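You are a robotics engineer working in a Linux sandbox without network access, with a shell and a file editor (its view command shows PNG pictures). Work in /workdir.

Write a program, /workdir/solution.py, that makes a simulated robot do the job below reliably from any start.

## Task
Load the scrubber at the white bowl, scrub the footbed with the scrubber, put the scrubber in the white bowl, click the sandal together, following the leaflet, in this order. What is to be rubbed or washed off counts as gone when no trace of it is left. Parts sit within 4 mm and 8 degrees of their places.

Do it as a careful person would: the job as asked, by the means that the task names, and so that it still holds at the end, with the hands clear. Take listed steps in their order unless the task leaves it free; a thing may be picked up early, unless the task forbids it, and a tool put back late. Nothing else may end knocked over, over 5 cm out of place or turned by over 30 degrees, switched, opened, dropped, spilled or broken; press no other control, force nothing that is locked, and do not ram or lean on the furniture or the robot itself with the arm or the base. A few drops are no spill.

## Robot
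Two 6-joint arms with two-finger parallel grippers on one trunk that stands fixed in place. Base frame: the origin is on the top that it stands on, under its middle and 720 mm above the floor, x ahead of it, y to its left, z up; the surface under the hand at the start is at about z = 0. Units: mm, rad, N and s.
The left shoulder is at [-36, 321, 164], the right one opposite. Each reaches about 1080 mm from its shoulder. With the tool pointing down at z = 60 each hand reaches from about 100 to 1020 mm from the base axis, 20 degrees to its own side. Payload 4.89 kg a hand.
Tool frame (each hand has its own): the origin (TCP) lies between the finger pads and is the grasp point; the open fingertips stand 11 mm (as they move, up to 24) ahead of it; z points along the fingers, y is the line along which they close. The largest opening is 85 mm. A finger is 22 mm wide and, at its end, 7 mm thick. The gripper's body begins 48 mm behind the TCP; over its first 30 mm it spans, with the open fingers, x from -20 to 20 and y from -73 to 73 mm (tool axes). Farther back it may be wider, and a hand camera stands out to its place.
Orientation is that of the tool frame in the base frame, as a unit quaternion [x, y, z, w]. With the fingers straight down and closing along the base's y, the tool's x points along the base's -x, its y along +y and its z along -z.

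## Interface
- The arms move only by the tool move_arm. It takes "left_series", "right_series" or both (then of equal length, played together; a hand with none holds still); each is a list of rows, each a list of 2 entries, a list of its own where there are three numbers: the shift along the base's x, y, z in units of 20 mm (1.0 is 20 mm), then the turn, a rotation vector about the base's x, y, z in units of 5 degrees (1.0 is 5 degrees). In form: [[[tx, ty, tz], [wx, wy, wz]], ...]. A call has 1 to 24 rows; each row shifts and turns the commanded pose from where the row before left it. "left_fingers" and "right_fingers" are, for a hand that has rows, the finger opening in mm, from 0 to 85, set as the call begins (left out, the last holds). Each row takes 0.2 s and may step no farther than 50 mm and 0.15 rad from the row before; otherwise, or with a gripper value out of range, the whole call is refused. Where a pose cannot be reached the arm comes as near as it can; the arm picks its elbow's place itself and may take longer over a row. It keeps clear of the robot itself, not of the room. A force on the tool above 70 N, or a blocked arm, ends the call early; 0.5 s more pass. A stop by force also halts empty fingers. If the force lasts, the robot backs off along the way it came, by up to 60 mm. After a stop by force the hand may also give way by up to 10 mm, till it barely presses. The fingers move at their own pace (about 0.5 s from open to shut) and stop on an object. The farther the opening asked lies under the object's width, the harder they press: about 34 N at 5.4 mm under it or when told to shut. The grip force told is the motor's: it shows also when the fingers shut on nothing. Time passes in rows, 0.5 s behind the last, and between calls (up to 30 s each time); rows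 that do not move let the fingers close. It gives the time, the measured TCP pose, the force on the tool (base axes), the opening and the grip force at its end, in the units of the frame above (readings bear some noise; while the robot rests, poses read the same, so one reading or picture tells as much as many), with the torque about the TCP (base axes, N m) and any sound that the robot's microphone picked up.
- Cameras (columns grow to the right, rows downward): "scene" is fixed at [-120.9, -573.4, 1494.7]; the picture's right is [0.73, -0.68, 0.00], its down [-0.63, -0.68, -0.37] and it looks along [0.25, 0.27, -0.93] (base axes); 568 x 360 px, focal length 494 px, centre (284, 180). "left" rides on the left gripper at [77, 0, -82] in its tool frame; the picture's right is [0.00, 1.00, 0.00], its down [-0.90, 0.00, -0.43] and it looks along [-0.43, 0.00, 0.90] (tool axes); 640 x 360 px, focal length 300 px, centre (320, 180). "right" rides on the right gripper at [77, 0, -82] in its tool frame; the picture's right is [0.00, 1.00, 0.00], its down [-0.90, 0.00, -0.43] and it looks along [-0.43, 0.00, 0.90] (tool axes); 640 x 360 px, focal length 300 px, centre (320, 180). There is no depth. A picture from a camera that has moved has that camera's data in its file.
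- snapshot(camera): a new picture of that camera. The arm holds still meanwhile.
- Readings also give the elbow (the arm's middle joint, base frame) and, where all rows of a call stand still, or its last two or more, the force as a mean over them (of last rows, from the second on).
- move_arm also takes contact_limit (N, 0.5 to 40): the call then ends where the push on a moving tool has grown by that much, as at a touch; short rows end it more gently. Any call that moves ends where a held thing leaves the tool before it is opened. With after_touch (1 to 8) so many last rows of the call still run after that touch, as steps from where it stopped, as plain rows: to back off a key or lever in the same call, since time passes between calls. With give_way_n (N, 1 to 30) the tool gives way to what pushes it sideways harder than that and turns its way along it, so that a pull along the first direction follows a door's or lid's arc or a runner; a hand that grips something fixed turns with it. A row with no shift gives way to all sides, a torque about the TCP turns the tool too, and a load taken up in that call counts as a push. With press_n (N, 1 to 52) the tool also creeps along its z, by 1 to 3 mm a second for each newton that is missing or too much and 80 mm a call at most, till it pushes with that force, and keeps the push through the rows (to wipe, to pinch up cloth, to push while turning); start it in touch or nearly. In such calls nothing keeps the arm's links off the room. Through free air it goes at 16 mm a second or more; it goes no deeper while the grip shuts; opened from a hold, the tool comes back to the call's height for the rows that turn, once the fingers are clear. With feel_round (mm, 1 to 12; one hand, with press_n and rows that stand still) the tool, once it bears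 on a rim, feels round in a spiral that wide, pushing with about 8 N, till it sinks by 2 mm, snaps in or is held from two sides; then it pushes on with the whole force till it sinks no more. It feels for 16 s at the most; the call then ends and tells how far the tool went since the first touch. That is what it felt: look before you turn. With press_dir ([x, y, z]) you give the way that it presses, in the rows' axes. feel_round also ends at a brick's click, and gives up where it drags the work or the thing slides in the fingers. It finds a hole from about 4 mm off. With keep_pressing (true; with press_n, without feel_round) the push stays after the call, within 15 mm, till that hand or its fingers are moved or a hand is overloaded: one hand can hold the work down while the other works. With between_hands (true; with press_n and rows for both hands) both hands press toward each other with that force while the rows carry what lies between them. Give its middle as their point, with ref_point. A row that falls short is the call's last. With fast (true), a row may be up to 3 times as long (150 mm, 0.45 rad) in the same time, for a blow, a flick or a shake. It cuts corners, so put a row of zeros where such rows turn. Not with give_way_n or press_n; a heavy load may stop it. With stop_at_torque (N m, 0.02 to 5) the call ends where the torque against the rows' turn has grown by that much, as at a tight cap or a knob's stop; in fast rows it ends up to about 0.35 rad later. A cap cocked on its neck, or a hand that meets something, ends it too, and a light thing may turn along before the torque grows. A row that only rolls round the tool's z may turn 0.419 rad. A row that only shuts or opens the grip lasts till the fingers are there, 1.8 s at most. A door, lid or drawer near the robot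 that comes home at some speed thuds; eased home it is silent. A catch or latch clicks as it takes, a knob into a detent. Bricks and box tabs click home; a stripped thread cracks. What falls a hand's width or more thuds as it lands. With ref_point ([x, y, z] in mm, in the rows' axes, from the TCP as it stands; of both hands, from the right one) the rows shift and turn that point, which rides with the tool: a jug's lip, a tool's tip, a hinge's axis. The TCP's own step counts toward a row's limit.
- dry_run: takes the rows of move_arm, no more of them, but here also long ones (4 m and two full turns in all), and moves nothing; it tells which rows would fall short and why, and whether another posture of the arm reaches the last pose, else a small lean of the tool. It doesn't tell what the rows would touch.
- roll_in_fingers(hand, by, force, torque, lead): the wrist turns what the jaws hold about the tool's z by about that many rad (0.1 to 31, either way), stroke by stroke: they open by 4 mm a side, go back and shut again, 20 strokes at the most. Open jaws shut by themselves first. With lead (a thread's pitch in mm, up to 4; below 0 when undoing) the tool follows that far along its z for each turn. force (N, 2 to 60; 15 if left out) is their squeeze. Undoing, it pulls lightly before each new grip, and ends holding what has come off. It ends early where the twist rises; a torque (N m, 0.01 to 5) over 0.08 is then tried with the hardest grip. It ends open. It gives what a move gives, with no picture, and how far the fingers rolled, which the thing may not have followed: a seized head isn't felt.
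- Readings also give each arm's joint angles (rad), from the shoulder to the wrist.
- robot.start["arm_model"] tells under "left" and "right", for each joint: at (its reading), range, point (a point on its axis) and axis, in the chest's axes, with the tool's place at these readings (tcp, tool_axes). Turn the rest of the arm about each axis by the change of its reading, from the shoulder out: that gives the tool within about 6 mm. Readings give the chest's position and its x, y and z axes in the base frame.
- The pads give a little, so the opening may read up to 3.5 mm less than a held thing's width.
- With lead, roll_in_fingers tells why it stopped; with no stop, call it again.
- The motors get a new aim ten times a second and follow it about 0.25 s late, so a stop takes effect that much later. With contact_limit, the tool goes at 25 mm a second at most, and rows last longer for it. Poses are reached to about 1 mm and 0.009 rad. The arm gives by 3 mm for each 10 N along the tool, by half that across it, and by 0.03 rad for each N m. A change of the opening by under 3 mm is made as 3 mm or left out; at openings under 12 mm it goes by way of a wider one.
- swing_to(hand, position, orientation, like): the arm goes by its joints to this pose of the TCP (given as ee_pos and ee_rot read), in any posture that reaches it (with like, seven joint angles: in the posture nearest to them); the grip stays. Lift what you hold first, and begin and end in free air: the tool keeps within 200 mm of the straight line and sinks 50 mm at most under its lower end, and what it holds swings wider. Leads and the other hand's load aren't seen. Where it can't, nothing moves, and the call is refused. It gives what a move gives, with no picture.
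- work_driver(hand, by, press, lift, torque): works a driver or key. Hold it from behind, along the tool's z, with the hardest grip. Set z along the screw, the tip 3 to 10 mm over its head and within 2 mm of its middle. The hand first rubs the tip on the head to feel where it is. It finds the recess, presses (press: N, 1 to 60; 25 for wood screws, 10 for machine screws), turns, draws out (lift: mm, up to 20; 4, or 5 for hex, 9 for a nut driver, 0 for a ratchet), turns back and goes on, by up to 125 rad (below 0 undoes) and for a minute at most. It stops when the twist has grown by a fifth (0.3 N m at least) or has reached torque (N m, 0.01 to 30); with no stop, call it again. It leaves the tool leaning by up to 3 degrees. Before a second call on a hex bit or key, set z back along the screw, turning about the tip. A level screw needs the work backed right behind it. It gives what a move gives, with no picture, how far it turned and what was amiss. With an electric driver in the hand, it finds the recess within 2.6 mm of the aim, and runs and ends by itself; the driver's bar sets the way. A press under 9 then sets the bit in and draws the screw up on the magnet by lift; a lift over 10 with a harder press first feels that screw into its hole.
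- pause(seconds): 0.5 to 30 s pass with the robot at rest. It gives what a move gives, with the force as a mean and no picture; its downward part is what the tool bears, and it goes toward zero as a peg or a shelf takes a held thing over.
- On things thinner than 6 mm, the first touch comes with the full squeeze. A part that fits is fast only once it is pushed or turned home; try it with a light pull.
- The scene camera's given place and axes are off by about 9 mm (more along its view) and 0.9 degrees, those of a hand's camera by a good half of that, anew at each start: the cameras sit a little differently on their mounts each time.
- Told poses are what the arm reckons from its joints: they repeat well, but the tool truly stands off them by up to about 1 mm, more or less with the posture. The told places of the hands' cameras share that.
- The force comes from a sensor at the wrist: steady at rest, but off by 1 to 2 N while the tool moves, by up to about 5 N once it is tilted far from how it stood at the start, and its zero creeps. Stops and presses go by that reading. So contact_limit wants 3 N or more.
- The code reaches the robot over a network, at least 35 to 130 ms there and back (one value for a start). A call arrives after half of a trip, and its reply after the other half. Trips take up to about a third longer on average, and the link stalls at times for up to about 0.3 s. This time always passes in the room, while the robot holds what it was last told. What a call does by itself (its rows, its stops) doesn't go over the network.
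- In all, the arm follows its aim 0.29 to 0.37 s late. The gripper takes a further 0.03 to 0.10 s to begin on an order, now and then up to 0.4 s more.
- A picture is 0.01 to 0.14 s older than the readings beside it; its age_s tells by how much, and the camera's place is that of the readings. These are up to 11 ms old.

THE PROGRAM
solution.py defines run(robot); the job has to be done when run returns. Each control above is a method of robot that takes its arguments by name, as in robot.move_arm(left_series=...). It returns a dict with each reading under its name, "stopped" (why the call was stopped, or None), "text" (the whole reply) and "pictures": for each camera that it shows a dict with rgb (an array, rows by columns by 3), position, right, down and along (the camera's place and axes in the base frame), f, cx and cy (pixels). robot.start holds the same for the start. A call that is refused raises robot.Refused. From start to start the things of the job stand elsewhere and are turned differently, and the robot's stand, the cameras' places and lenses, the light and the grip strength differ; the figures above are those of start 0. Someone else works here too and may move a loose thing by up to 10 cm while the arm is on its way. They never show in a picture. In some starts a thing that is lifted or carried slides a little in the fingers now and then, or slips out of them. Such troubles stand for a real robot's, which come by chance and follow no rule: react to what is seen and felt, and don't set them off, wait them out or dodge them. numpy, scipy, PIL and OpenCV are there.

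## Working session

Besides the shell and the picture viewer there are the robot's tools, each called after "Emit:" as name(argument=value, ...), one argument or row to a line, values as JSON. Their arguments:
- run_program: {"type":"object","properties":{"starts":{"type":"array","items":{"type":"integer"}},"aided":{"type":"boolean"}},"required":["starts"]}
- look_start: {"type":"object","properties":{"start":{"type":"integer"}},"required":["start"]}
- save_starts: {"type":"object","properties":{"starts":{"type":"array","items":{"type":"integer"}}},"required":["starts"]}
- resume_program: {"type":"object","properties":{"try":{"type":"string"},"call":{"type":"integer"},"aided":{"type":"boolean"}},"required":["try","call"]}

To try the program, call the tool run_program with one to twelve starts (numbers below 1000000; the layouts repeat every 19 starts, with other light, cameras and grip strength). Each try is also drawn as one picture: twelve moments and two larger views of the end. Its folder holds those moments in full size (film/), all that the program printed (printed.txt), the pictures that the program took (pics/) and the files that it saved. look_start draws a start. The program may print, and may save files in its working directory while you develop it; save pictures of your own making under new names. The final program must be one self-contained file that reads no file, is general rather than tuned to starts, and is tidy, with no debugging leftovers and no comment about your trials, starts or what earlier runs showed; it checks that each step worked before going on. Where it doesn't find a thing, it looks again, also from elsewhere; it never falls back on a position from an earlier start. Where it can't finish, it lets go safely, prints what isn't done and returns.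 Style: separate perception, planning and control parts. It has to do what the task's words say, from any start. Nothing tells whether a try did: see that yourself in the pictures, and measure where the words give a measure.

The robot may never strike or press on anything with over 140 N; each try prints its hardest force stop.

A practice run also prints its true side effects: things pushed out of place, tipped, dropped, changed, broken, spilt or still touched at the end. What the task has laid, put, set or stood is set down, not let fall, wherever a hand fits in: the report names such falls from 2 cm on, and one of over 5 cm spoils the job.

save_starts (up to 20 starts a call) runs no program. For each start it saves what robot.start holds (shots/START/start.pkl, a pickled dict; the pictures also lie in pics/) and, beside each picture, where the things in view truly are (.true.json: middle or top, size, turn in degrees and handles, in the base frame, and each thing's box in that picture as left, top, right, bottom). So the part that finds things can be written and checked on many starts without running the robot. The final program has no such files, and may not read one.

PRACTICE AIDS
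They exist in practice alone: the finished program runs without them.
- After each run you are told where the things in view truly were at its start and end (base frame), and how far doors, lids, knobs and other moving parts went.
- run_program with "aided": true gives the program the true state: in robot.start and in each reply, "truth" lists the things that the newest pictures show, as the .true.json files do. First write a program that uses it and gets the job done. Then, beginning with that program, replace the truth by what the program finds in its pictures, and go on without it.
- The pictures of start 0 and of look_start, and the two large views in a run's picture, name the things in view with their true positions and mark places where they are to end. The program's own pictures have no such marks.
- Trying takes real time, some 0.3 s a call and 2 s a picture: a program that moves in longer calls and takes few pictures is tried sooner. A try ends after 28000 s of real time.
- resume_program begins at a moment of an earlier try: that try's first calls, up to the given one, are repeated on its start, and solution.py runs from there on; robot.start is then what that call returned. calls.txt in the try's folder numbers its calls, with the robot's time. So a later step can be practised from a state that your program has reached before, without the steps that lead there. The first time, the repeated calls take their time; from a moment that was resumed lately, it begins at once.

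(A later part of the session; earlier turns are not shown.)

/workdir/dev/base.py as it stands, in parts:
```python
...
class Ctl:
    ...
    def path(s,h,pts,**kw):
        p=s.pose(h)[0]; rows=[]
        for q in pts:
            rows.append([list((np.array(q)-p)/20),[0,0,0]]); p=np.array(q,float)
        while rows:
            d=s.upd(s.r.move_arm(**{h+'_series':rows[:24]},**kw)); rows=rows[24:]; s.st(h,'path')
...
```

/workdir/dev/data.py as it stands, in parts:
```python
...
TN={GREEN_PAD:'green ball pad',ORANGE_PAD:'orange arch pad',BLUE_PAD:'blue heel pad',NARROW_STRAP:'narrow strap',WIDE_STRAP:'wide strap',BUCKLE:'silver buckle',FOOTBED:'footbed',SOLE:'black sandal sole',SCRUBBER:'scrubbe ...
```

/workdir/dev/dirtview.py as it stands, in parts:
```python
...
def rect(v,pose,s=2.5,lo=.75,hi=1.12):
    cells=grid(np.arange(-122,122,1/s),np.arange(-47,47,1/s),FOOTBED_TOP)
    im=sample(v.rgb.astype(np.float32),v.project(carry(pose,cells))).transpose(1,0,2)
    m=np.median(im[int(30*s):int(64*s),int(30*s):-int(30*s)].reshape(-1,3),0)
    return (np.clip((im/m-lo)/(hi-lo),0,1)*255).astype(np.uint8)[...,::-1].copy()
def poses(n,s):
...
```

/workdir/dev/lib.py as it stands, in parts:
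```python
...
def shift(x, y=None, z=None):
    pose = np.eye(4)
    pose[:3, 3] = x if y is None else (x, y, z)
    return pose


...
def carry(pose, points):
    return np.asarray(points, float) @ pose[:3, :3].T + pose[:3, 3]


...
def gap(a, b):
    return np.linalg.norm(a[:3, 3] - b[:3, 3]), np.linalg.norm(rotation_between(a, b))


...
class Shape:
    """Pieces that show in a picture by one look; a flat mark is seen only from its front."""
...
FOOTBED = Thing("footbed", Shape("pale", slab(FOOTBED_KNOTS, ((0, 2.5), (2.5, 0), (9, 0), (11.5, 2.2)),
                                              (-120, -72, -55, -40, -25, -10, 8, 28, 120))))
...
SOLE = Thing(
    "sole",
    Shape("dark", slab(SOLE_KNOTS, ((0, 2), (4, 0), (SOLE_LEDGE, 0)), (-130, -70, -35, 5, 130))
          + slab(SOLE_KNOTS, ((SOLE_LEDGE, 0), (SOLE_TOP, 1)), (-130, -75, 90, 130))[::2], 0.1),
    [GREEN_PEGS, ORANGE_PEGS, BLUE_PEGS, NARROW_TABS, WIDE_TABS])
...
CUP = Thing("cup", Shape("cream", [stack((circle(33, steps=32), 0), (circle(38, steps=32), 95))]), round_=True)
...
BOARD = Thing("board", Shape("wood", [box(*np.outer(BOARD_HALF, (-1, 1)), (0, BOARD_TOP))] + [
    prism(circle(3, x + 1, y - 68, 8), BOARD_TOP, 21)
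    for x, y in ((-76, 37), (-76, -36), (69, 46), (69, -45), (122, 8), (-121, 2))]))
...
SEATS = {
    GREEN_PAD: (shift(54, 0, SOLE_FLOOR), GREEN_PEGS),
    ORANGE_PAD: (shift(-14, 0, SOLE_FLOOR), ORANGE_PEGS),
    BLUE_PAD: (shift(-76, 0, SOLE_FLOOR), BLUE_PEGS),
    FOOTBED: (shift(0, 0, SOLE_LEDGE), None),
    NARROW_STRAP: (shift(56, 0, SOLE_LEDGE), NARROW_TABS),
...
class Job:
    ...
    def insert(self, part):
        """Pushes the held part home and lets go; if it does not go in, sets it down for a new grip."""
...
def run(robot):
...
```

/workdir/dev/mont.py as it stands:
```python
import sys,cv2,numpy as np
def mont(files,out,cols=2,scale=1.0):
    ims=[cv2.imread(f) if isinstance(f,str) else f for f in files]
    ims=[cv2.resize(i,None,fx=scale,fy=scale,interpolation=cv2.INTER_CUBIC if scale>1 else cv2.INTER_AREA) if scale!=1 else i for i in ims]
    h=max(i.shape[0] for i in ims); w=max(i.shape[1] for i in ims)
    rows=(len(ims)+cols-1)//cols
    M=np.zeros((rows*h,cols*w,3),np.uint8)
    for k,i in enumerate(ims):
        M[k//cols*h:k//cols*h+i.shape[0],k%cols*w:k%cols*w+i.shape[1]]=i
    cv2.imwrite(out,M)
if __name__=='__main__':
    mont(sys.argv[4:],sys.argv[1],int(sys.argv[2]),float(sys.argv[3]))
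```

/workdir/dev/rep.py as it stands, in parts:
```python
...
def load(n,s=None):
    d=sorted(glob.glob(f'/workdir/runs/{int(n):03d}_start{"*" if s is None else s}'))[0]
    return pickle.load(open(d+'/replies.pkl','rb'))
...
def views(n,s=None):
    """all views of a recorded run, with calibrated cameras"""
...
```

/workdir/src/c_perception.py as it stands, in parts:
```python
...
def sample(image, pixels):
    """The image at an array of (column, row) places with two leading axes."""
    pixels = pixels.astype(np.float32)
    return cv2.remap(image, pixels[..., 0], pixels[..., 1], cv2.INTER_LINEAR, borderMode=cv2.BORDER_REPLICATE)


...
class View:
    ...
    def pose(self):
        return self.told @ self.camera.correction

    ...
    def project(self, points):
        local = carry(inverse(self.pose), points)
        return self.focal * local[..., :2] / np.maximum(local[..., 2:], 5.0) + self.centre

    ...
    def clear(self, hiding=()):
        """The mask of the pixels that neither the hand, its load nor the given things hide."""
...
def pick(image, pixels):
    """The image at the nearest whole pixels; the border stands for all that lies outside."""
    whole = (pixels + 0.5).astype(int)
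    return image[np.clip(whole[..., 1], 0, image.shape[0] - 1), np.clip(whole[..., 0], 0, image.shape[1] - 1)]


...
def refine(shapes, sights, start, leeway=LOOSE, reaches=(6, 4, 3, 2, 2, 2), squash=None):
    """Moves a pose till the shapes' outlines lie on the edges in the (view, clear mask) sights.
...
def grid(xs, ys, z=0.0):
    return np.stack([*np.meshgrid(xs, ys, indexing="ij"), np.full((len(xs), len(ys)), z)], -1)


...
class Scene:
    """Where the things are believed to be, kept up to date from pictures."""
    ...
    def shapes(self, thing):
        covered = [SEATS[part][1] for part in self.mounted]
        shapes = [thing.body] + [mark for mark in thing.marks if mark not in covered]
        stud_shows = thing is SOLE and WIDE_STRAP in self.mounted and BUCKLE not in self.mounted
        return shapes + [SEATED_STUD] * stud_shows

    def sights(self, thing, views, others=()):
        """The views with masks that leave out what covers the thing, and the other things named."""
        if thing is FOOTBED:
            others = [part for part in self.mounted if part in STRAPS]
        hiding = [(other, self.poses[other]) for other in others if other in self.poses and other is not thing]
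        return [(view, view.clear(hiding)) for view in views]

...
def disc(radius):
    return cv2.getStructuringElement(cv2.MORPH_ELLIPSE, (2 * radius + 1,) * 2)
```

View /workdir/v/dirt.png

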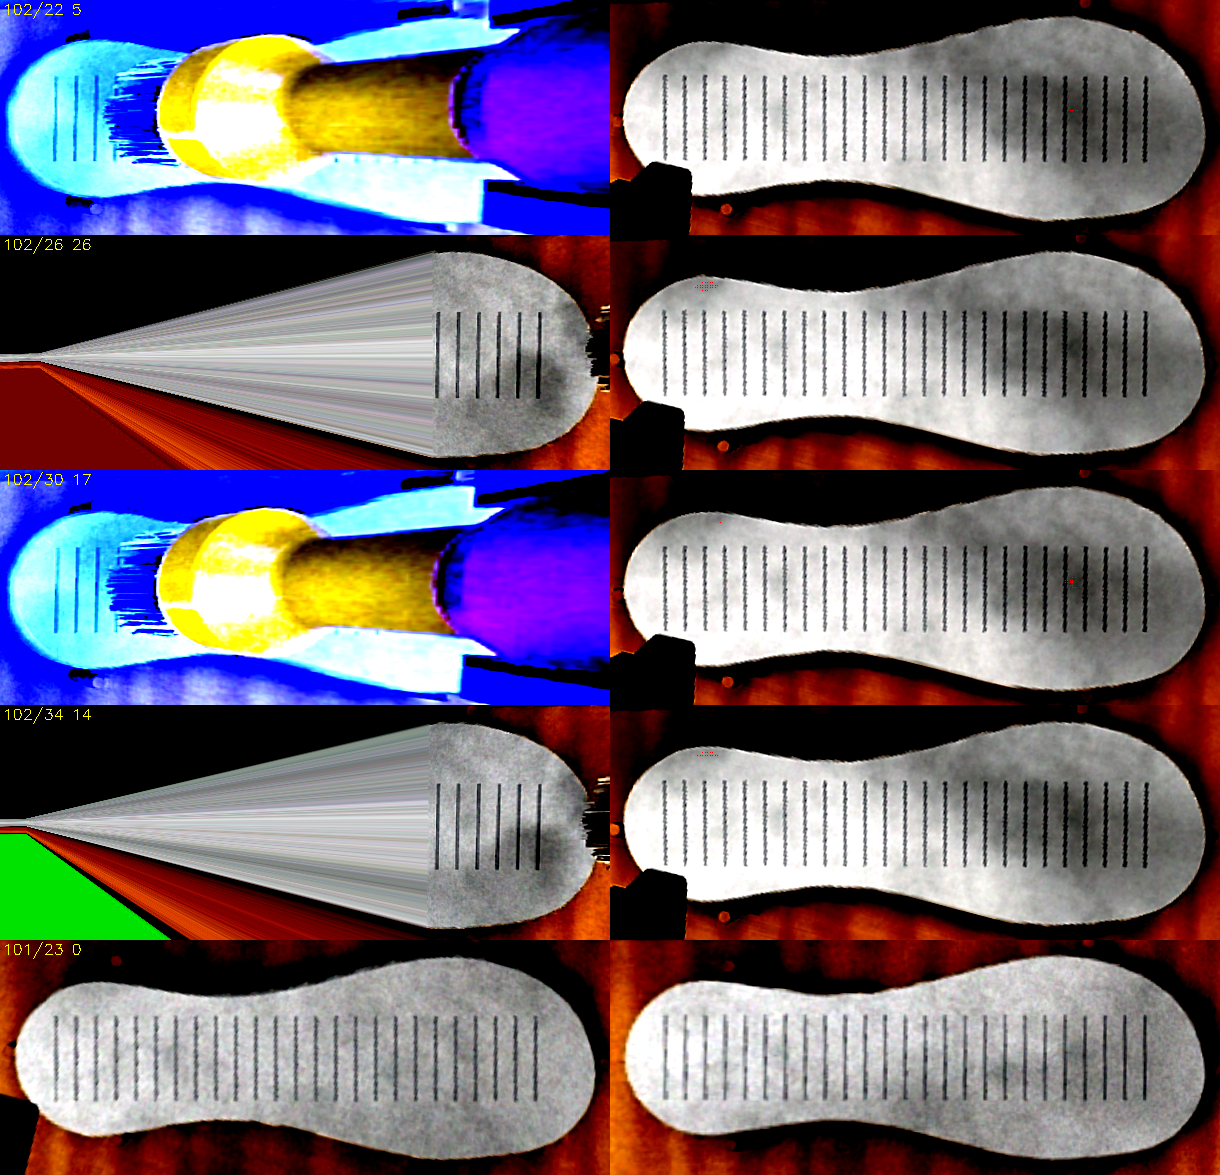

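```bash
cd /workdir && cat > /tmp/d2.py <<'EOF'
import sys,re; sys.path.insert(0,'/workdir/dev')
from dirtview import *
rows=[]
for s in (101,102,103,104,105,106):
    W=rep.views(20,s); k,p=poses(20,s)[0]
    best=max(W[:7],key=lambda v:pick(v.clear(),v.project(carry(p,FOOTBED.skin[::20]))).mean()-np.linalg.norm(v.pose[:3,3]-p[:3,3])/3000)
    rows.append(np.hstack([rect(best,p,1.7,.5,1.3),rect(W[k-1 if s!=102 else k],p,1.7),rect(W[k],p,1.7)]))
cv2.imwrite('/workdir/v/dirt.png',np.vstack(rows))
EOF
python3 /tmp/d2.py
```

```text
(no output)
```

View /workdir/v/dirt.png

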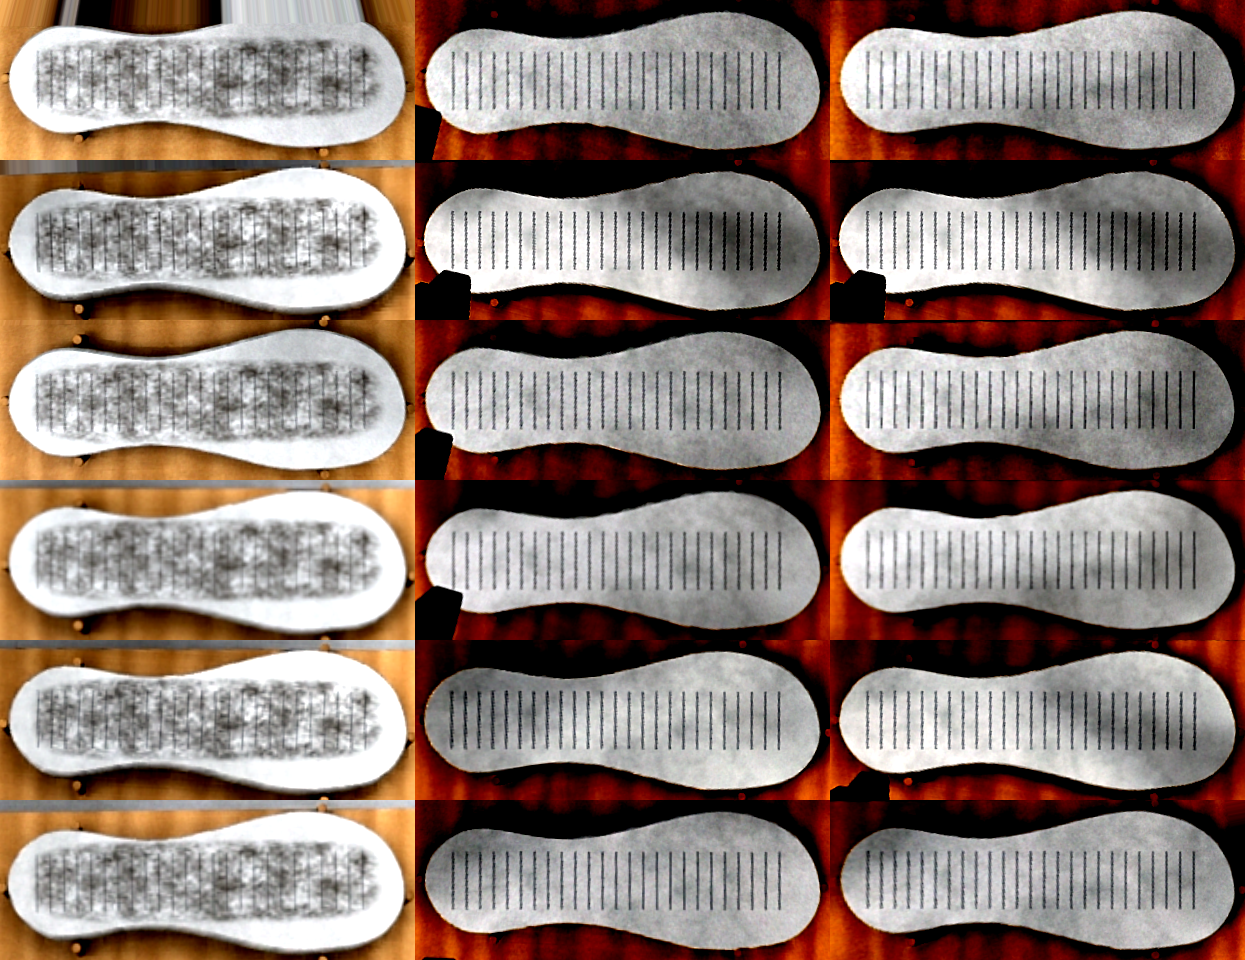

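```bash
cd /workdir && cat > dev/dirtcorr.py <<'EOF'
import sys,re; sys.path.insert(0,'/workdir/dev')
from dirtview import *
cells=grid(np.arange(-120.,121),np.arange(-45.,46),FOOTBED_TOP)
def L(v,p): return np.log(sample(v.rgb.astype(np.float32).mean(2),v.project(carry(p,cells)))+1)
def hp(a,m):
    g=lambda s:cv2.GaussianBlur(a*m,(0,0),s)/(cv2.GaussianBlur(m*1.,(0,0),s)+1e-6)
    return (g(1.5)-g(6))*m
face=np.zeros(cells.shape[:2],np.uint8); cv2.fillPoly(face,[np.round(np.array(FOOTBED_KNOTS)[:,::-1]+(45,120)).astype(np.int32)],1); face=cv2.erode(face,disc(4))
for a in sys.argv[1:]:
    n,s=map(int,a.split(':')); W=rep.views(n,s); P=poses(n,s); p=P[0][1]
    best=max(W[:7],key=lambda v:pick(v.clear(),v.project(carry(p,FOOTBED.skin[::20]))).mean()-np.linalg.norm(v.pose[:3,3]-p[:3,3])/3000)
    B=L(best,p); out=[]
    for k,q in P:
        A=L(W[k],q); prof=A[:,35:56].mean(1); rib=prof<cv2.blur(prof[:,None],(1,9))[:,0]-.01
        rib=np.convolve(rib,np.ones(3),'same')>0
        m=(face*pick(W[k].clear(),W[k].project(carry(q,cells)))*pick(best.clear(),best.project(carry(p,cells)))*(1-rib[:,None]*(np.abs(cells[...,1])<20))).astype(np.float32)
        b,a_=hp(B,m),hp(A,m); out.append('%.1f%%'%(100*(a_*b).sum()/(b*b).sum()))
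    print(s,'share of the dirt pattern left',out)
EOF
python3 dev/dirtcorr.py 20:101 20:102 20:103 20:104 20:105 20:106; sed -n '/seated footbed/,$p' runs/020_start102/log.txt | head -60 | cut -c1-150
```

```text
101 share of the dirt pattern left ['1.3%']
102 share of the dirt pattern left ['1.6%', '2.0%', '2.0%', '1.8%']
103 share of the dirt pattern left ['1.1%']
104 share of the dirt pattern left ['1.9%']
105 share of the dirt pattern left ['2.9%']
106 share of the dirt pattern left ['0.3%']
397/64  seated footbed True 0.9 0.4
397/64  PRINT Done: put the footbed in
404/65  follow wide strap False [sup 0.43 n243 (352.8 -235.6 29.4 | -143.0 89.0 121.1)] moved 1.1 1.2
420/69  find wide strap True [sup 0.71 n526 (352.9 -236.4 29.4 | 128.5 89.8 33.2)] moved 0.2 0.3
424/69  grip wide strap (308.6 -261.2 56.4 | -179.8 32.1 -93.2) 0.4 8.5 17.3 [1.9, -0.1, -1.1]
427/70  in hand wide strap [sup 0.13 n254 (-7.7 -42.7 36.8 | -178.1 -58.0 0.1) sq0.05]
431/71  in hand wide strap [sup 0.13 n252 (-8.2 -42.7 37.1 | -178.1 -58.0 0.1) sq0.06]
433/71     ~ ['stopped in row 5 (right hand): the force on the tool changed by as much as was asked; the commanded pose now l']
433/71  set down wide strap 0.7 [2.2, -0.3, 0.7]
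440/72  follow narrow strap True [sup 0.95 n146 (349.4 -320.4 7.2 | 0.0 0.0 91.2)] moved 0.9 0.6
443/72  grip narrow strap (349.4 -320.4 58.7 | -180.0 -0.0 -178.8) 0.3 23.2 5.9 [0.8, -0.5, 1.0]
446/73  in hand narrow strap [sup 0.84 n109 (0.3 -0.0 53.4 | 179.8 0.0 -89.9) sq0.14]
450/74  in hand narrow strap [sup 0.82 n106 (0.3 -0.0 53.3 | 179.8 0.0 -89.9) sq0.14]
453/75  in hand narrow strap [sup 0.86 n107 (0.3 0.0 53.3 | 179.8 0.0 -89.9) sq0.14]
453/75  follow sole True [sup 0.69 n635 (307.6 -59.5 -0.8 | 0.0 -0.0 -86.2)] moved 1.0 0.2
456/76  follow sole True [sup 0.56 n388 (307.6 -59.5 -0.8 | 0.0 -0.0 -86.2)] moved 0.0 0.0
458/76     ~ ['stopped in row 6 (right hand): the force on the tool changed by as much as was asked; the commanded pose now l']
458/76  felt [0.0, 0.2, 5.4] [0.3, 0.6, 0.4] False
459/76     ~ ['heard: snap']
462/76  pressed [-0.1, -0.4, -2.3] [-0.1, 1.5, 0.0] True
466/77  follow sole True [sup 0.64 n400 (307.7 -60.6 -1.0 | 0.0 -0.0 -85.8)] moved 1.1 0.4
466/77  follow narrow strap True [sup 0.69 n145 (309.6 -116.3 22.3 | -0.0 0.0 -86.4)] moved 2.2 0.1
466/77  seated narrow strap True 2.6 0.6
466/77  PRINT Done: put the narrow strap in
471/78  follow wide strap False [sup 0.03 n169 (357.5 -460.2 8.1 | -0.0 0.0 117.7)] moved 1.8 2.3
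487/82  find wide strap True [sup 0.84 n528 (375.6 -464.9 29.4 | -117.6 89.9 -16.5)] moved 27.8 91.8
487/82  PRINT The wide strap is not where it was.
492/83  follow wide strap True [sup 0.83 n243 (375.5 -465.5 29.1 | 171.2 89.9 -87.7)] moved 0.7 0.2
495/83  grip wide strap (329.0 -445.3 56.2 | -180.0 32.1 99.1) 0.3 8.5 16.2 [1.8, 0.5, 0.0]
498/84  in hand wide strap [sup 0.08 n255 (-8.0 42.7 37.2 | 177.9 -58.1 0.1) sq0.03]
501/85  in hand wide strap [sup 0.22 n246 (-6.6 42.7 36.3 | 177.9 -58.1 0.1) sq0.19]
503/85     ~ ['stopped in row 5 (right hand): the force on the tool changed by as much as was asked; the commanded pose now l']
503/85  set down wide strap 0.3 [3.2, -0.5, -0.3]
510/86  follow wide strap False [sup 0.05 n175 (352.8 -297.3 7.8 | -0.0 -0.0 117.1)] moved 4.4 2.8
526/90  find wide strap True [sup 0.91 n514 (361.3 -319.9 8.6 | 0.2 0.3 134.1)] moved 27.1 14.3
526/90  PRINT The wide strap is not where it was.
531/91  follow wide strap True [sup 0.89 n175 (360.9 -319.8 8.4 | 0.0 0.0 134.2)] moved 0.4 0.3
534/91  grip wide strap (360.9 -319.8 71.5 | -180.0 -0.0 -135.8) 0.4 36.5 4.7 [0.6, 0.3, 1.9]
537/92  in hand wide strap [sup 0.71 n161 (0.2 -0.0 65.9 | 179.9 0.1 -90.1) sq0.12]
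541/93  in hand wide strap [sup 0.58 n162 (0.2 -0.0 64.5 | 179.9 0.1 -90.1) sq0.12]
544/94  in hand wide strap [sup 0.71 n159 (0.2 -0.0 65.5 | 179.9 0.1 -90.1) sq0.12]
544/94  follow sole True [sup 0.71 n613 (307.5 -60.5 -0.6 | 0.0 -0.0 -85.9)] moved 0.5 0.1
547/95  follow sole True [sup 0.47 n281 (307.5 -60.5 -0.6 | 0.0 -0.0 -85.9)] moved 0.0 0.0
549/95     ~ ['stopped in row 6 (right hand): the force on the tool changed by as much as was asked; the commanded pose now l']
549/95  felt [-0.2, 0.6, -0.2] [1.3, 0.2, 0.3] False
550/95     ~ ['heard: snap']
552/95  pressed [-0.4, 0.6, -2.1] [1.2, 0.2, -0.5] True
556/96  follow sole False [sup 0.33 n350 (308.2 -59.5 1.3 | 0.0 -0.0 -87.1)] moved 2.2 1.2
556/96  follow wide strap True [sup 0.75 n169 (307.0 -56.3 22.5 | -0.0 -0.0 -85.5)] moved 1.2 0.4
556/96  seated wide strap True 1.2 0.4
556/96  PRINT Done: put the wide strap in
561/97  follow buckle True [sup 0.94 n122 (313.6 -386.1 7.7 | -0.0 0.0 91.4)] moved 0.5 1.7
564/97  grip buckle (313.6 -386.1 33.1 | -180.0 0.0 -178.6) 0.5 32.0 21.9 [1.4, 0.0, -0.6]
567/98  in hand buckle [sup 0.81 n132 (0.1 0.0 24.7 | 180.0 0.0 -90.0) sq0.01]
571/99  in hand buckle [sup 0.73 n133 (0.3 -0.0 24.5 | 179.8 0.1 -90.1) sq0.01]
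574/100 in hand buckle [sup 0.65 n133 (0.5 -0.0 24.2 | 179.7 0.1 -90.0) sq0.02]
574/100 follow sole True [sup 0.64 n544 (307.8 -60.2 0.0 | 0.0 -0.0 -85.9)] moved 0.8 0.0
577/101 follow sole True [sup 0.41 n273 (307.8 -60.2 0.0 | 0.0 -0.0 -85.9)] moved 0.0 0.0
579/101    ~ ['stopped in row 5 (right hand): the force on the tool changed by as much as was asked; the commanded pose now l']
579/101 felt [0.4, 0.4, 6.4] [-0.3, 0.1, 0.6] False
```

```bash
cd /workdir && for s in 101 105 106; do echo == $s; sed -n '/Done: put the footbed/,/Done: put the wide/p' runs/020_start$s/log.txt | grep -E "wide|Setback|narrow strap (F|is)|find narrow"| cut -c1-150; done; python3 dev/rep.py 20:102 420 437; python3 dev/rep.py 20:102 499 508
```

```text
== 101
296/55  follow wide strap True [sup 0.60 n145 (422.3 -259.2 24.7 | 38.0 81.7 104.6)] moved 0.5 0.2
299/55  grip wide strap (398.0 -217.8 60.3 | 173.5 -35.4 -111.3) 0.2 8.4 17.8 [1.7, 0.2, 2.4]
302/56  in hand wide strap [sup 0.09 n122 (3.2 -42.7 41.2 | 178.0 -47.9 -180.0) sq0.01]
305/57  in hand wide strap [sup 0.09 n123 (3.1 -42.7 41.2 | 178.0 -47.9 -180.0) sq0.03]
307/57  set down wide strap 0.2 [-2.6, -1.4, -3.4]
314/58  PRINT The narrow strap is not where it was.
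349/65  follow wide strap False [sup 0.05 n175 (209.5 129.7 -0.0 | -0.0 -0.0 89.6)] moved 0.8 0.5
367/69  find wide strap True [sup 0.95 n493 (203.2 110.8 0.1 | -0.1 -0.0 94.9)] moved 20.2 4.8
367/69  PRINT The wide strap is not where it was.
373/70  follow wide strap True [sup 0.91 n179 (202.5 110.6 0.4 | 0.0 -0.0 95.2)] moved 0.7 0.3
376/70  grip wide strap (202.6 110.6 63.4 | 180.0 -0.0 -174.8) 0.2 35.9 4.9 [-0.7, -0.1, 3.7]
379/71  in hand wide strap [sup 0.77 n165 (0.0 -0.0 63.6 | -179.9 0.0 -90.0) sq0.14]
383/72  in hand wide strap [sup 0.60 n166 (0.0 -0.0 63.7 | -179.9 0.0 -90.0) sq0.14]
386/73  in hand wide strap [sup 0.67 n166 (0.0 -0.0 64.8 | -179.9 0.0 -90.0) sq0.13]
398/75  follow wide strap True [sup 0.56 n175 (294.4 -40.1 23.2 | -0.0 0.0 -89.5)] moved 1.5 0.2
398/75  seated wide strap True 1.5 0.2
398/75  PRINT Done: put the wide strap in
== 105
276/51  follow wide strap True [sup 0.53 n239 (411.4 -254.8 29.5 | -131.9 89.7 142.0)] moved 1.0 0.4
279/51  grip wide strap (371.8 -286.3 56.8 | 179.7 32.2 -84.2) 0.5 8.5 16.9 [1.4, -0.8, 0.4]
282/52  in hand wide strap [sup 0.10 n254 (-7.5 -42.7 36.8 | 177.9 57.9 180.0) sq0.02]
286/53  in hand wide strap [sup 0.15 n252 (-7.8 -42.7 37.0 | 177.9 57.9 180.0) sq0.02]
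288/53  set down wide strap 0.5 [2.1, 0.3, 1.5]
326/60  follow wide strap False [sup 0.06 n169 (365.4 -496.0 8.0 | 0.0 -0.0 -62.3)] moved 3.2 2.3
342/64  find wide strap True [sup 0.90 n500 (380.1 -507.3 8.7 | 0.1 0.1 113.8)] moved 15.6 173.7
342/64  PRINT The wide strap is not where it was.
347/65  follow wide strap True [sup 0.87 n173 (380.3 -507.5 8.5 | 0.0 0.0 113.8)] moved 0.3 0.1
350/65  grip wide strap (380.3 -507.5 71.6 | -180.0 -0.0 -156.2) 0.4 36.0 4.5 [-0.4, 0.4, 3.1]
353/66  in hand wide strap [sup 0.77 n162 (0.3 0.0 66.2 | 179.8 -0.1 -90.1) sq0.12]
357/67  in hand wide strap [sup 0.71 n160 (0.3 0.0 65.8 | 179.8 -0.1 -90.1) sq0.12]
360/68  in hand wide strap [sup 0.66 n163 (0.3 0.0 66.0 | 179.8 -0.1 -90.1) sq0.12]
372/70  follow wide strap True [sup 0.68 n170 (315.6 -97.3 22.7 | -0.0 -0.0 -86.9)] moved 1.4 0.0
372/70  seated wide strap True 1.4 0.0
372/70  PRINT Done: put the wide strap in
== 106
283/54  follow wide strap True [sup 0.55 n258 (402.1 -227.4 29.4 | 135.9 89.9 44.3)] moved 0.9 0.4
286/54  grip wide strap (359.6 -255.0 56.5 | -179.9 32.1 -89.5) 0.1 8.1 29.9 [0.7, 0.7, 0.6]
289/55  in hand wide strap [sup 0.09 n264 (-8.0 -42.7 37.1 | -177.9 -57.9 0.0) sq-0.02]
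293/56  in hand wide strap [sup 0.15 n259 (-8.0 -42.7 37.1 | -177.9 -57.9 0.0) sq0.05]
295/56  set down wide strap 0.4 [1.7, 0.3, 2.1]
332/63  follow wide strap False [sup 0.05 n187 (394.4 -498.6 8.0 | -0.0 0.0 88.4)] moved 3.2 1.6
348/67  find wide strap True [sup 0.92 n565 (403.9 -523.2 8.6 | 0.1 0.1 78.0)] moved 23.4 12.1
348/67  PRINT The wide strap is not where it was.
353/68  follow wide strap True [sup 0.90 n180 (403.7 -523.0 8.7 | 0.0 0.0 78.1)] moved 0.3 0.2
356/68  grip wide strap (403.7 -523.0 71.8 | -180.0 -0.0 168.1) 0.5 36.4 4.5 [-2.2, 1.8, 5.2]
357/68  PRINT Setback: the wide strap slipped out of the fingers
374/72  find wide strap True [sup 0.92 n562 (403.8 -524.0 8.8 | 0.0 0.2 78.5)] 
379/73  follow wide strap True [sup 0.91 n179 (403.4 -523.9 8.8 | 0.0 0.0 78.6)] moved 0.4 0.3
382/73  grip wide strap (403.4 -523.9 71.9 | -180.0 -0.0 168.6) 0.2 35.6 4.7 [-0.3, 1.2, 3.6]
385/74  in hand wide strap [sup 0.67 n177 (0.2 -0.0 65.4 | -179.9 -0.1 90.0) sq0.13]
389/75  in hand wide strap [sup 0.63 n176 (0.2 -0.0 65.4 | -179.9 -0.1 90.0) sq0.13]
392/76  in hand wide strap [sup 0.67 n176 (0.2 -0.0 65.4 | -179.9 -0.1 90.0) sq0.13]
404/78  follow wide strap True [sup 0.67 n178 (219.2 -78.3 22.8 | 0.0 0.0 136.8)] moved 1.5 0.1
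404/78  seated wide strap True 1.5 0.1
404/78  PRINT Done: put the wide strap in
420 snapshot
421 move_arm 12 {'right_fingers': 25.5} [308.8, -281.1, 124.0] F [2.2, -0.1, -0.6] w 25.5 0.1 None
422 move_arm 1 {} [307.9, -274.5, 100.4] F [1.9, -0.4, -1.1] w 25.5 0.1 None
423 move_arm 10 {'contact_limit': 4.0} [309.0, -262.4, 55.8] F [2.0, -0.2, -0.7] w 25.5 0.1 None
424 move_arm 3 {'right_fingers': 2.0} [309.0, -262.5, 55.8] F [1.9, -0.1, -1.1] w 8.5 17.3 None
425 move_arm 5 {} [308.4, -262.3, 100.8] F [1.9, 0.0, -1.2] w 8.5 17.1 None
426 move_arm 1 {} [308.5, -262.4, 101.0] F [2.0, -0.3, -1.6] w 8.5 17.4 None
427 snapshot
428 move_arm 24 {} [408.4, -464.8, 172.0] F [3.0, 0.3, -0.6] w 8.5 17.1 None
429 move_arm 3 {} [408.6, -464.6, 65.8] F [3.0, -0.4, -0.8] w 8.5 17.2 None
430 move_arm 1 {} [408.7, -464.7, 66.1] F [2.8, -0.4, -0.7] w 8.5 17.4 None
431 snapshot
432 move_arm 1 {} [408.6, -465.0, 50.6] F [2.6, -0.4, -0.8] w 8.5 17.3 None
433 move_arm 5 {'contact_limit': 3.0} [408.6, -465.1, 37.4] F [2.2, -0.3, 0.7] w 8.0 17.4 stopped in row 5 (right hand): the force on the tool changed by as much as was asked; the commanded pose now lies on the row's line, as far along as the tool got
434 move_arm 3 {'right_fingers': 18.5} [408.6, -465.1, 37.4] F [2.6, -0.1, -0.1] w 18.5 0.1 None
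435 move_arm 5 {} [428.1, -500.7, 87.9] F [2.5, -0.2, -0.9] w 18.5 0.1 None
436 dry_run every row is in reach
437 dry_run every row is in reach
499 move_arm 15 {} [333.0, -337.6, 66.7] F [3.2, -0.6, -0.7] w 8.0 16.6 None
500 move_arm 1 {} [333.0, -337.5, 66.6] F [3.2, -0.4, -0.6] w 8.0 17.4 None
501 snapshot
502 move_arm 1 {} [333.1, -339.1, 50.6] F [2.8, -0.3, -0.3] w 8.0 15.9 None
503 move_arm 5 {'contact_limit': 3.0} [332.8, -339.0, 36.7] F [3.2, -0.5, -0.3] w 8.0 17.0 stopped in row 5 (right hand): the force on the tool changed by as much as was asked; the commanded pose now lies on the row's line, as far along as the tool got
504 move_arm 3 {'right_fingers': 18.5} [332.8, -339.0, 36.7] F [3.1, -0.4, -0.2] w 18.5 0.1 None
505 move_arm 5 {} [354.3, -374.3, 86.9] F [2.6, -0.1, -0.6] w 18.5 0.0 None
506 dry_run every row is in reach
507 dry_run every row is in reach
508 move_arm 15 {'right_fingers': 58.0} [355.9, -294.8, 141.1] F [1.4, 0.1, -0.8] w 58.5 0.1 None
```

```bash
cd /workdir && python3 dev/rep.py 20:106 353 359; python3 - <<'EOF'
import sys; sys.path.insert(0,'dev')
import rep
st,log=rep.load(20,106); print(log[356][2]['text'][-600:])
st,log=rep.load(20,101); last={}
for k,(n,kw,d) in enumerate(log,1):
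    for t in d.get('truth',[]) or []:
        m=t.get('middle')
        if m and t['name'] in ('narrow strap','silver buckle','wide strap') and 280<k<430:
            if t['name'] not in last or max(abs(a-b) for a,b in zip(m,last[t['name']]))>2: print(k,n,t['name'],m,d.get('right_ee_pos'))
            last[t['name']]=m
EOF
sed -n '/^ *30[0-9]\//,/^ *32[0-9]\//p;/^ *40[0-9]\//,/^ *43[0-9]\//p' runs/020_start101/log.txt | cut -c1-150;  sed -n '/Done: put the wide/,/Done: put the buckle/p' runs/020_start105/log.txt | cut -c1-150
```

```text
353 snapshot
354 move_arm 1 {} [403.0, -522.4, 116.5] F [0.0, 0.0, -0.2] w 58.0 0.1 None
355 move_arm 10 {'contact_limit': 4.0} [403.4, -523.7, 71.7] F [-0.1, 0.0, -0.2] w 58.0 0.0 None
356 move_arm 3 {'right_fingers': 34.5} [403.2, -523.5, 72.6] F [-2.2, 1.8, 5.2] w 36.4 4.5 None
357 move_arm 5 {} [402.9, -523.3, 116.4] F [-0.4, 0.5, 0.0] w 34.8 0.0 stopped in row 5 (right hand): the held thing left the tool; the commanded pose is now the measured one
358 move_arm 4 {} [402.9, -523.1, 166.3] F [-0.2, -0.2, -0.2] w 34.8 0.0 None
359 dry_run every row is in reach
lbow: [-138.8, 418.1, 539.8]
right_ee_pos: [402.9, -523.3, 116.4]
right_ee_rot: [0.104, 0.995, 0.001, 0.003]
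right_contact_force: [-0.4, 0.5, 0.0]
right_moment: [-0.05, -0.05, 0.0]
right_grip_width: 34.8
right_gripper_force: 0.0
right_joint angles: [-0.679, -0.22, 0.0, 2.389, 2.173, 1.567, -0.469]
right_elbow: [-8.2, -356.0, 579.0]
right joints allow a turn about the tool's z of: [3.491, -2.443]
chest position: [0.2, 0.1, 164.1]
chest axes: [[1.0, 0.0, 0.0], [0.0, 1.0, 0.0], [0.0, 0.0, 1.0]]
stopped in row 5 (right hand): the held thing left the tool; the commanded pose is now the measured one
302/56  in hand wide strap [sup 0.09 n122 (3.2 -42.7 41.2 | 178.0 -47.9 -180.0) sq0.01]
305/57  in hand wide strap [sup 0.09 n123 (3.1 -42.7 41.2 | 178.0 -47.9 -180.0) sq0.03]
307/57     ~ ['stopped in row 5 (right hand): the force on the tool changed by as much as was asked; the commanded pose now l']
307/57  set down wide strap 0.2 [-2.6, -1.4, -3.4]
314/58  follow narrow strap True [sup 0.91 n153 (380.6 -308.4 7.3 | 0.0 0.0 91.8)] moved 8.7 1.9
314/58  PRINT The narrow strap is not where it was.
319/59  follow narrow strap True [sup 0.88 n149 (380.3 -308.4 7.6 | 0.0 -0.0 91.9)] moved 0.4 0.0
322/59  grip narrow strap (380.3 -308.4 59.1 | 180.0 -0.0 -178.1) 0.4 22.8 6.1 [-0.4, 0.0, 2.4]
403/76  follow buckle True [sup 0.90 n122 (342.3 -403.7 7.0 | -0.0 0.0 44.0)] moved 5.2 1.9
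406/76  grip buckle (342.3 -403.7 32.5 | -180.0 -0.0 -136.0) 0.4 22.8 0.1 [-0.2, 0.5, 1.0]
424/80  find buckle True [sup 0.98 n284 (420.7 -421.5 7.7 | 0.7 1.9 53.2)] moved 80.3 9.4
424/80  PRINT Setback: the fingers did not close on the buckle
429/81  follow buckle True [sup 0.88 n125 (421.1 -421.5 7.8 | -0.0 0.0 53.6)] moved 0.5 2.1
432/81  grip buckle (421.1 -421.5 33.2 | -180.0 0.0 143.6) 0.5 31.9 24.6 [-0.3, 0.8, 0.9]
372/70  PRINT Done: put the wide strap in
377/71  follow buckle True [sup 0.88 n122 (328.0 -420.8 8.4 | -0.0 -0.0 87.1)] moved 0.5 2.4
380/71  grip buckle (328.0 -420.8 33.8 | 180.0 0.0 177.1) 0.2 32.0 20.4 [-0.1, 0.1, 0.7]
383/72  in hand buckle [sup 0.81 n134 (0.3 -0.0 25.8 | 179.6 -0.0 -90.0) sq0.01]
387/73  in hand buckle [sup 0.74 n135 (0.5 -0.0 25.6 | 179.4 -0.0 -90.0) sq0.01]
390/74  in hand buckle [sup 0.62 n134 (0.6 -0.0 25.5 | 179.4 -0.1 -90.1) sq0.01]
390/74  follow sole True [sup 0.61 n556 (315.7 -93.1 0.2 | -0.0 0.0 93.4)] moved 0.8 0.4
393/75  follow sole False [sup 0.34 n287 (315.7 -93.1 0.2 | -0.0 0.0 93.4)] moved 0.0 0.0
409/79  find sole False [sup 0.37 n763 (316.6 -101.1 0.5 | -0.0 -0.0 -77.0)] moved 8.0 170.4
432/86  find sole True [sup 0.75 n979 (316.0 -92.5 -0.6 | 0.0 0.0 93.2)] moved 1.0 0.3
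437/86     ~ ['stopped in row 5 (right hand): the force on the tool changed by as much as was asked; the commanded pose now l']
437/86  felt [0.5, -0.6, 6.4] [-0.6, 0.0, 2.1] False
438/86     ~ ['heard: snap']
440/86  pressed [-0.1, -0.6, -0.7] [-1.2, -3.3, 2.4] True
444/87  follow sole False [sup 0.41 n281 (316.8 -92.6 0.1 | 0.0 0.0 94.3)] moved 1.1 1.1
444/87  follow buckle True [sup 0.87 n120 (317.0 -96.7 83.7 | 0.0 0.0 -86.7)] moved 1.0 0.1
444/87  seated buckle True 1.0 0.1
444/87  PRINT Done: put the buckle in
```

```bash
cd /workdir && cp dev/lib.py dev/lib020.py && cat > dev/replay.py <<'EOF'
"""replays recorded replies into a version of the program and dumps the perception cases"""
import sys,pickle,importlib; sys.path.insert(0,'/workdir/dev')
import rep, numpy as np
class End(BaseException): pass
class R:
    class Refused(Exception): pass
    def __init__(s,n,st): s.start,s.log=rep.load(n,st); s.k=0
    def __getattr__(s,name):
        def f(**kw):
            if s.k>=len(s.log) or s.log[s.k][0]!=name: print('diverged',s.k,name); raise End
            s.k+=1; return s.log[s.k-1][2]
        return f
if __name__=='__main__':
    n=int(sys.argv[1]); L=importlib.import_module(f'lib{n:03d}'); L.print=lambda *a:None
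    o={k:getattr(L.Scene,k) for k in('follow','find')}
    for st in sys.argv[2:]:
        r=R(n,int(st)); cases=[]; ids={id(d['pictures'][kw['camera']]['rgb']):i for i,(kw,d) in enumerate((kw,d) for nm,kw,d in r.log if nm=='snapshot')}
        for k in o:
            def g(self,thing,views,*a,k=k):
                c=dict(kind=k,thing=thing.name,views=[(ids[id(v.rgb)],v.held and (v.held[0].name,v.held[1])) for v in views],args=a,poses={t.name:p for t,p in self.poses.items()},mounted=[t.name for t in self.mounted],call=r.k)
                c['ok']=o[k](self,thing,views,*a); c['after']=self.poses.get(thing); cases.append(c); return c['ok']
            setattr(L.Scene,k,g)
        try: L.run(r)
        except End: pass
        pickle.dump(cases,open(f'/workdir/dev/cases_{n}_{st}.pkl','wb')); print(st,len(cases),r.k,len(r.log))
EOF
(python3 dev/replay.py 20 101 102 103 & python3 dev/replay.py 20 104 105 106; wait)
```

```text
104 62 371 371
105 67 458 458
106 68 448 448
101 69 468 468
102 79 600 600
103 62 368 368
```

```bash
cd /workdir && cat > dev/cases.py <<'EOF'
import sys,pickle; sys.path.insert(0,'/workdir/dev')
from data import *; import rep, lib
from devrun import fmt
BY={t.name:t for t in (*TN,CUP,BOARD)}
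def cases(n,s):
    W=rep.views(n,s)
    for c in pickle.load(open(f'/workdir/dev/cases_{n}_{s}.pkl','rb')):
        sc=Scene(); sc.poses={BY[k]:p for k,p in c['poses'].items()}; sc.mounted=[BY[k] for k in c['mounted']]
        V=[]
        for i,h in c['views']:
            v=copy.copy(W[i]); v.held=h and (BY[h[0]],h[1]); v.i=i; V.append(v)
        c.update(scene=sc,V=V,T=BY[c['thing']]); yield c
EOF
cat > /tmp/t1.py <<'EOF'
import sys; sys.path.insert(0,'/workdir/dev')
from cases import *
SF=Shape('pale',[carry(SEATS[FOOTBED][0],p) for p in FOOTBED.body.pieces],0.1)
for s in (101,103,105,106):
  for c in cases(20,s):
    if c['T'] is SOLE and c['kind']=='follow' and 'footbed' in c['mounted']:
        sc=c['scene']; sh=sc.shapes(SOLE); si=sc.sights(SOLE,c['V']); p=sc.poses[SOLE]; lee=c['args'][0]
        a=refine(sh,si,p,lee); b=refine(sh+[SF],si,p,lee)
        txt=f"{s} {c['call']} m{len(c['mounted'])} v{len(si)} {'U' if lee[0]<1 else 'F'} {a.support:.2f} {b.support:.2f} d{gap(a.pose,b.pose)[0]:.1f}"
        if lee[0]<1:
            txt+=' moved: '+' '.join('%.2f/%.2f'%(refine(sh,si,p@shift(*d,0),lee).support,refine(sh+[SF],si,p@shift(*d,0),lee).support) for d in ((5,0),(0,5),(-15,0),(20,20)))
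        print(txt)
EOF
python3 /tmp/t1.py
```

```text
101 332 m4 v2 F 0.74 0.71 d0.1
101 335 m4 v1 U 0.68 0.59 d0.0 moved: 0.44/0.35 0.04/0.07 0.21/0.17 0.03/0.02
101 344 m4 v1 F 0.64 0.64 d0.2
101 386 m5 v2 F 0.71 0.68 d0.2
101 389 m5 v1 U 0.41 0.47 d0.0 moved: 0.16/0.17 0.06/0.11 0.02/0.07 0.02/0.02
101 398 m5 v1 F 0.30 0.41 d4.0
101 442 m6 v2 F 0.70 0.64 d0.0
101 445 m6 v1 U 0.43 0.48 d0.0 moved: 0.22/0.22 0.06/0.10 0.04/0.09 0.03/0.02
101 454 m6 v1 F 0.49 0.54 d0.5
101 466 m7 v3 F 0.77 0.69 d0.7
101 466 m7 v3 F 0.76 0.69 d0.7
101 466 m7 v3 F 0.77 0.69 d0.7
101 466 m7 v3 F 0.77 0.69 d0.7
101 466 m7 v3 F 0.77 0.69 d0.7
103 282 m4 v2 F 0.75 0.74 d0.1
103 285 m4 v1 U 0.58 0.59 d0.0 moved: 0.34/0.34 0.04/0.10 0.21/0.19 0.01/0.02
103 294 m4 v1 F 0.62 0.62 d0.2
103 312 m5 v2 F 0.76 0.69 d0.2
103 315 m5 v1 U 0.52 0.46 d0.0 moved: 0.16/0.18 0.08/0.15 0.03/0.07 0.02/0.02
103 324 m5 v1 F 0.30 0.43 d3.2
103 342 m6 v2 F 0.68 0.58 d0.0
103 345 m6 v1 U 0.48 0.47 d0.0 moved: 0.16/0.18 0.05/0.09 0.05/0.08 0.02/0.02
103 354 m6 v1 F 0.52 0.57 d1.2
103 366 m7 v3 F 0.77 0.67 d0.5
103 366 m7 v3 F 0.77 0.67 d0.4
103 366 m7 v3 F 0.77 0.67 d0.4
103 366 m7 v3 F 0.77 0.67 d0.4
103 366 m7 v3 F 0.77 0.67 d0.4
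105 308 m4 v2 F 0.67 0.73 d0.1
105 311 m4 v1 U 0.55 0.56 d0.0 moved: 0.33/0.31 0.07/0.06 0.16/0.16 0.00/0.01
105 321 m4 v1 F 0.53 0.60 d0.4
105 360 m5 v2 F 0.67 0.70 d0.4
105 363 m5 v1 U 0.39 0.48 d0.0 moved: 0.20/0.21 0.12/0.09 0.03/0.08 0.01/0.01
105 372 m5 v1 F 0.42 0.46 d0.9
105 390 m6 v2 F 0.61 0.61 d0.1
105 393 m6 v1 U 0.34 0.47 d0.0 moved: 0.11/0.18 0.13/0.09 0.06/0.09 0.01/0.01
105 444 m6 v1 F 0.41 0.52 d0.4
105 456 m7 v3 F 0.72 0.66 d0.6
105 456 m7 v3 F 0.72 0.66 d0.6
105 456 m7 v3 F 0.72 0.66 d0.6
105 456 m7 v3 F 0.72 0.66 d0.6
105 456 m7 v3 F 0.72 0.66 d0.6
106 315 m4 v2 F 0.75 0.78 d0.2
106 318 m4 v1 U 0.61 0.66 d0.0 moved: 0.45/0.42 0.03/0.07 0.17/0.17 0.01/0.01
106 327 m4 v1 F 0.63 0.67 d0.3
106 392 m5 v2 F 0.74 0.73 d0.3
106 395 m5 v1 U 0.47 0.42 d0.0 moved: 0.16/0.18 0.08/0.14 0.01/0.06 0.02/0.01
106 404 m5 v1 F 0.35 0.44 d3.4
106 422 m6 v2 F 0.65 0.62 d0.1
106 425 m6 v1 U 0.41 0.47 d0.0 moved: 0.25/0.26 0.07/0.08 0.05/0.10 0.01/0.03
106 434 m6 v1 F 0.49 0.56 d0.8
106 446 m7 v3 F 0.77 0.70 d0.2
106 446 m7 v3 F 0.77 0.70 d0.3
106 446 m7 v3 F 0.77 0.69 d0.3
106 446 m7 v3 F 0.77 0.70 d0.3
106 446 m7 v3 F 0.77 0.70 d0.3
```

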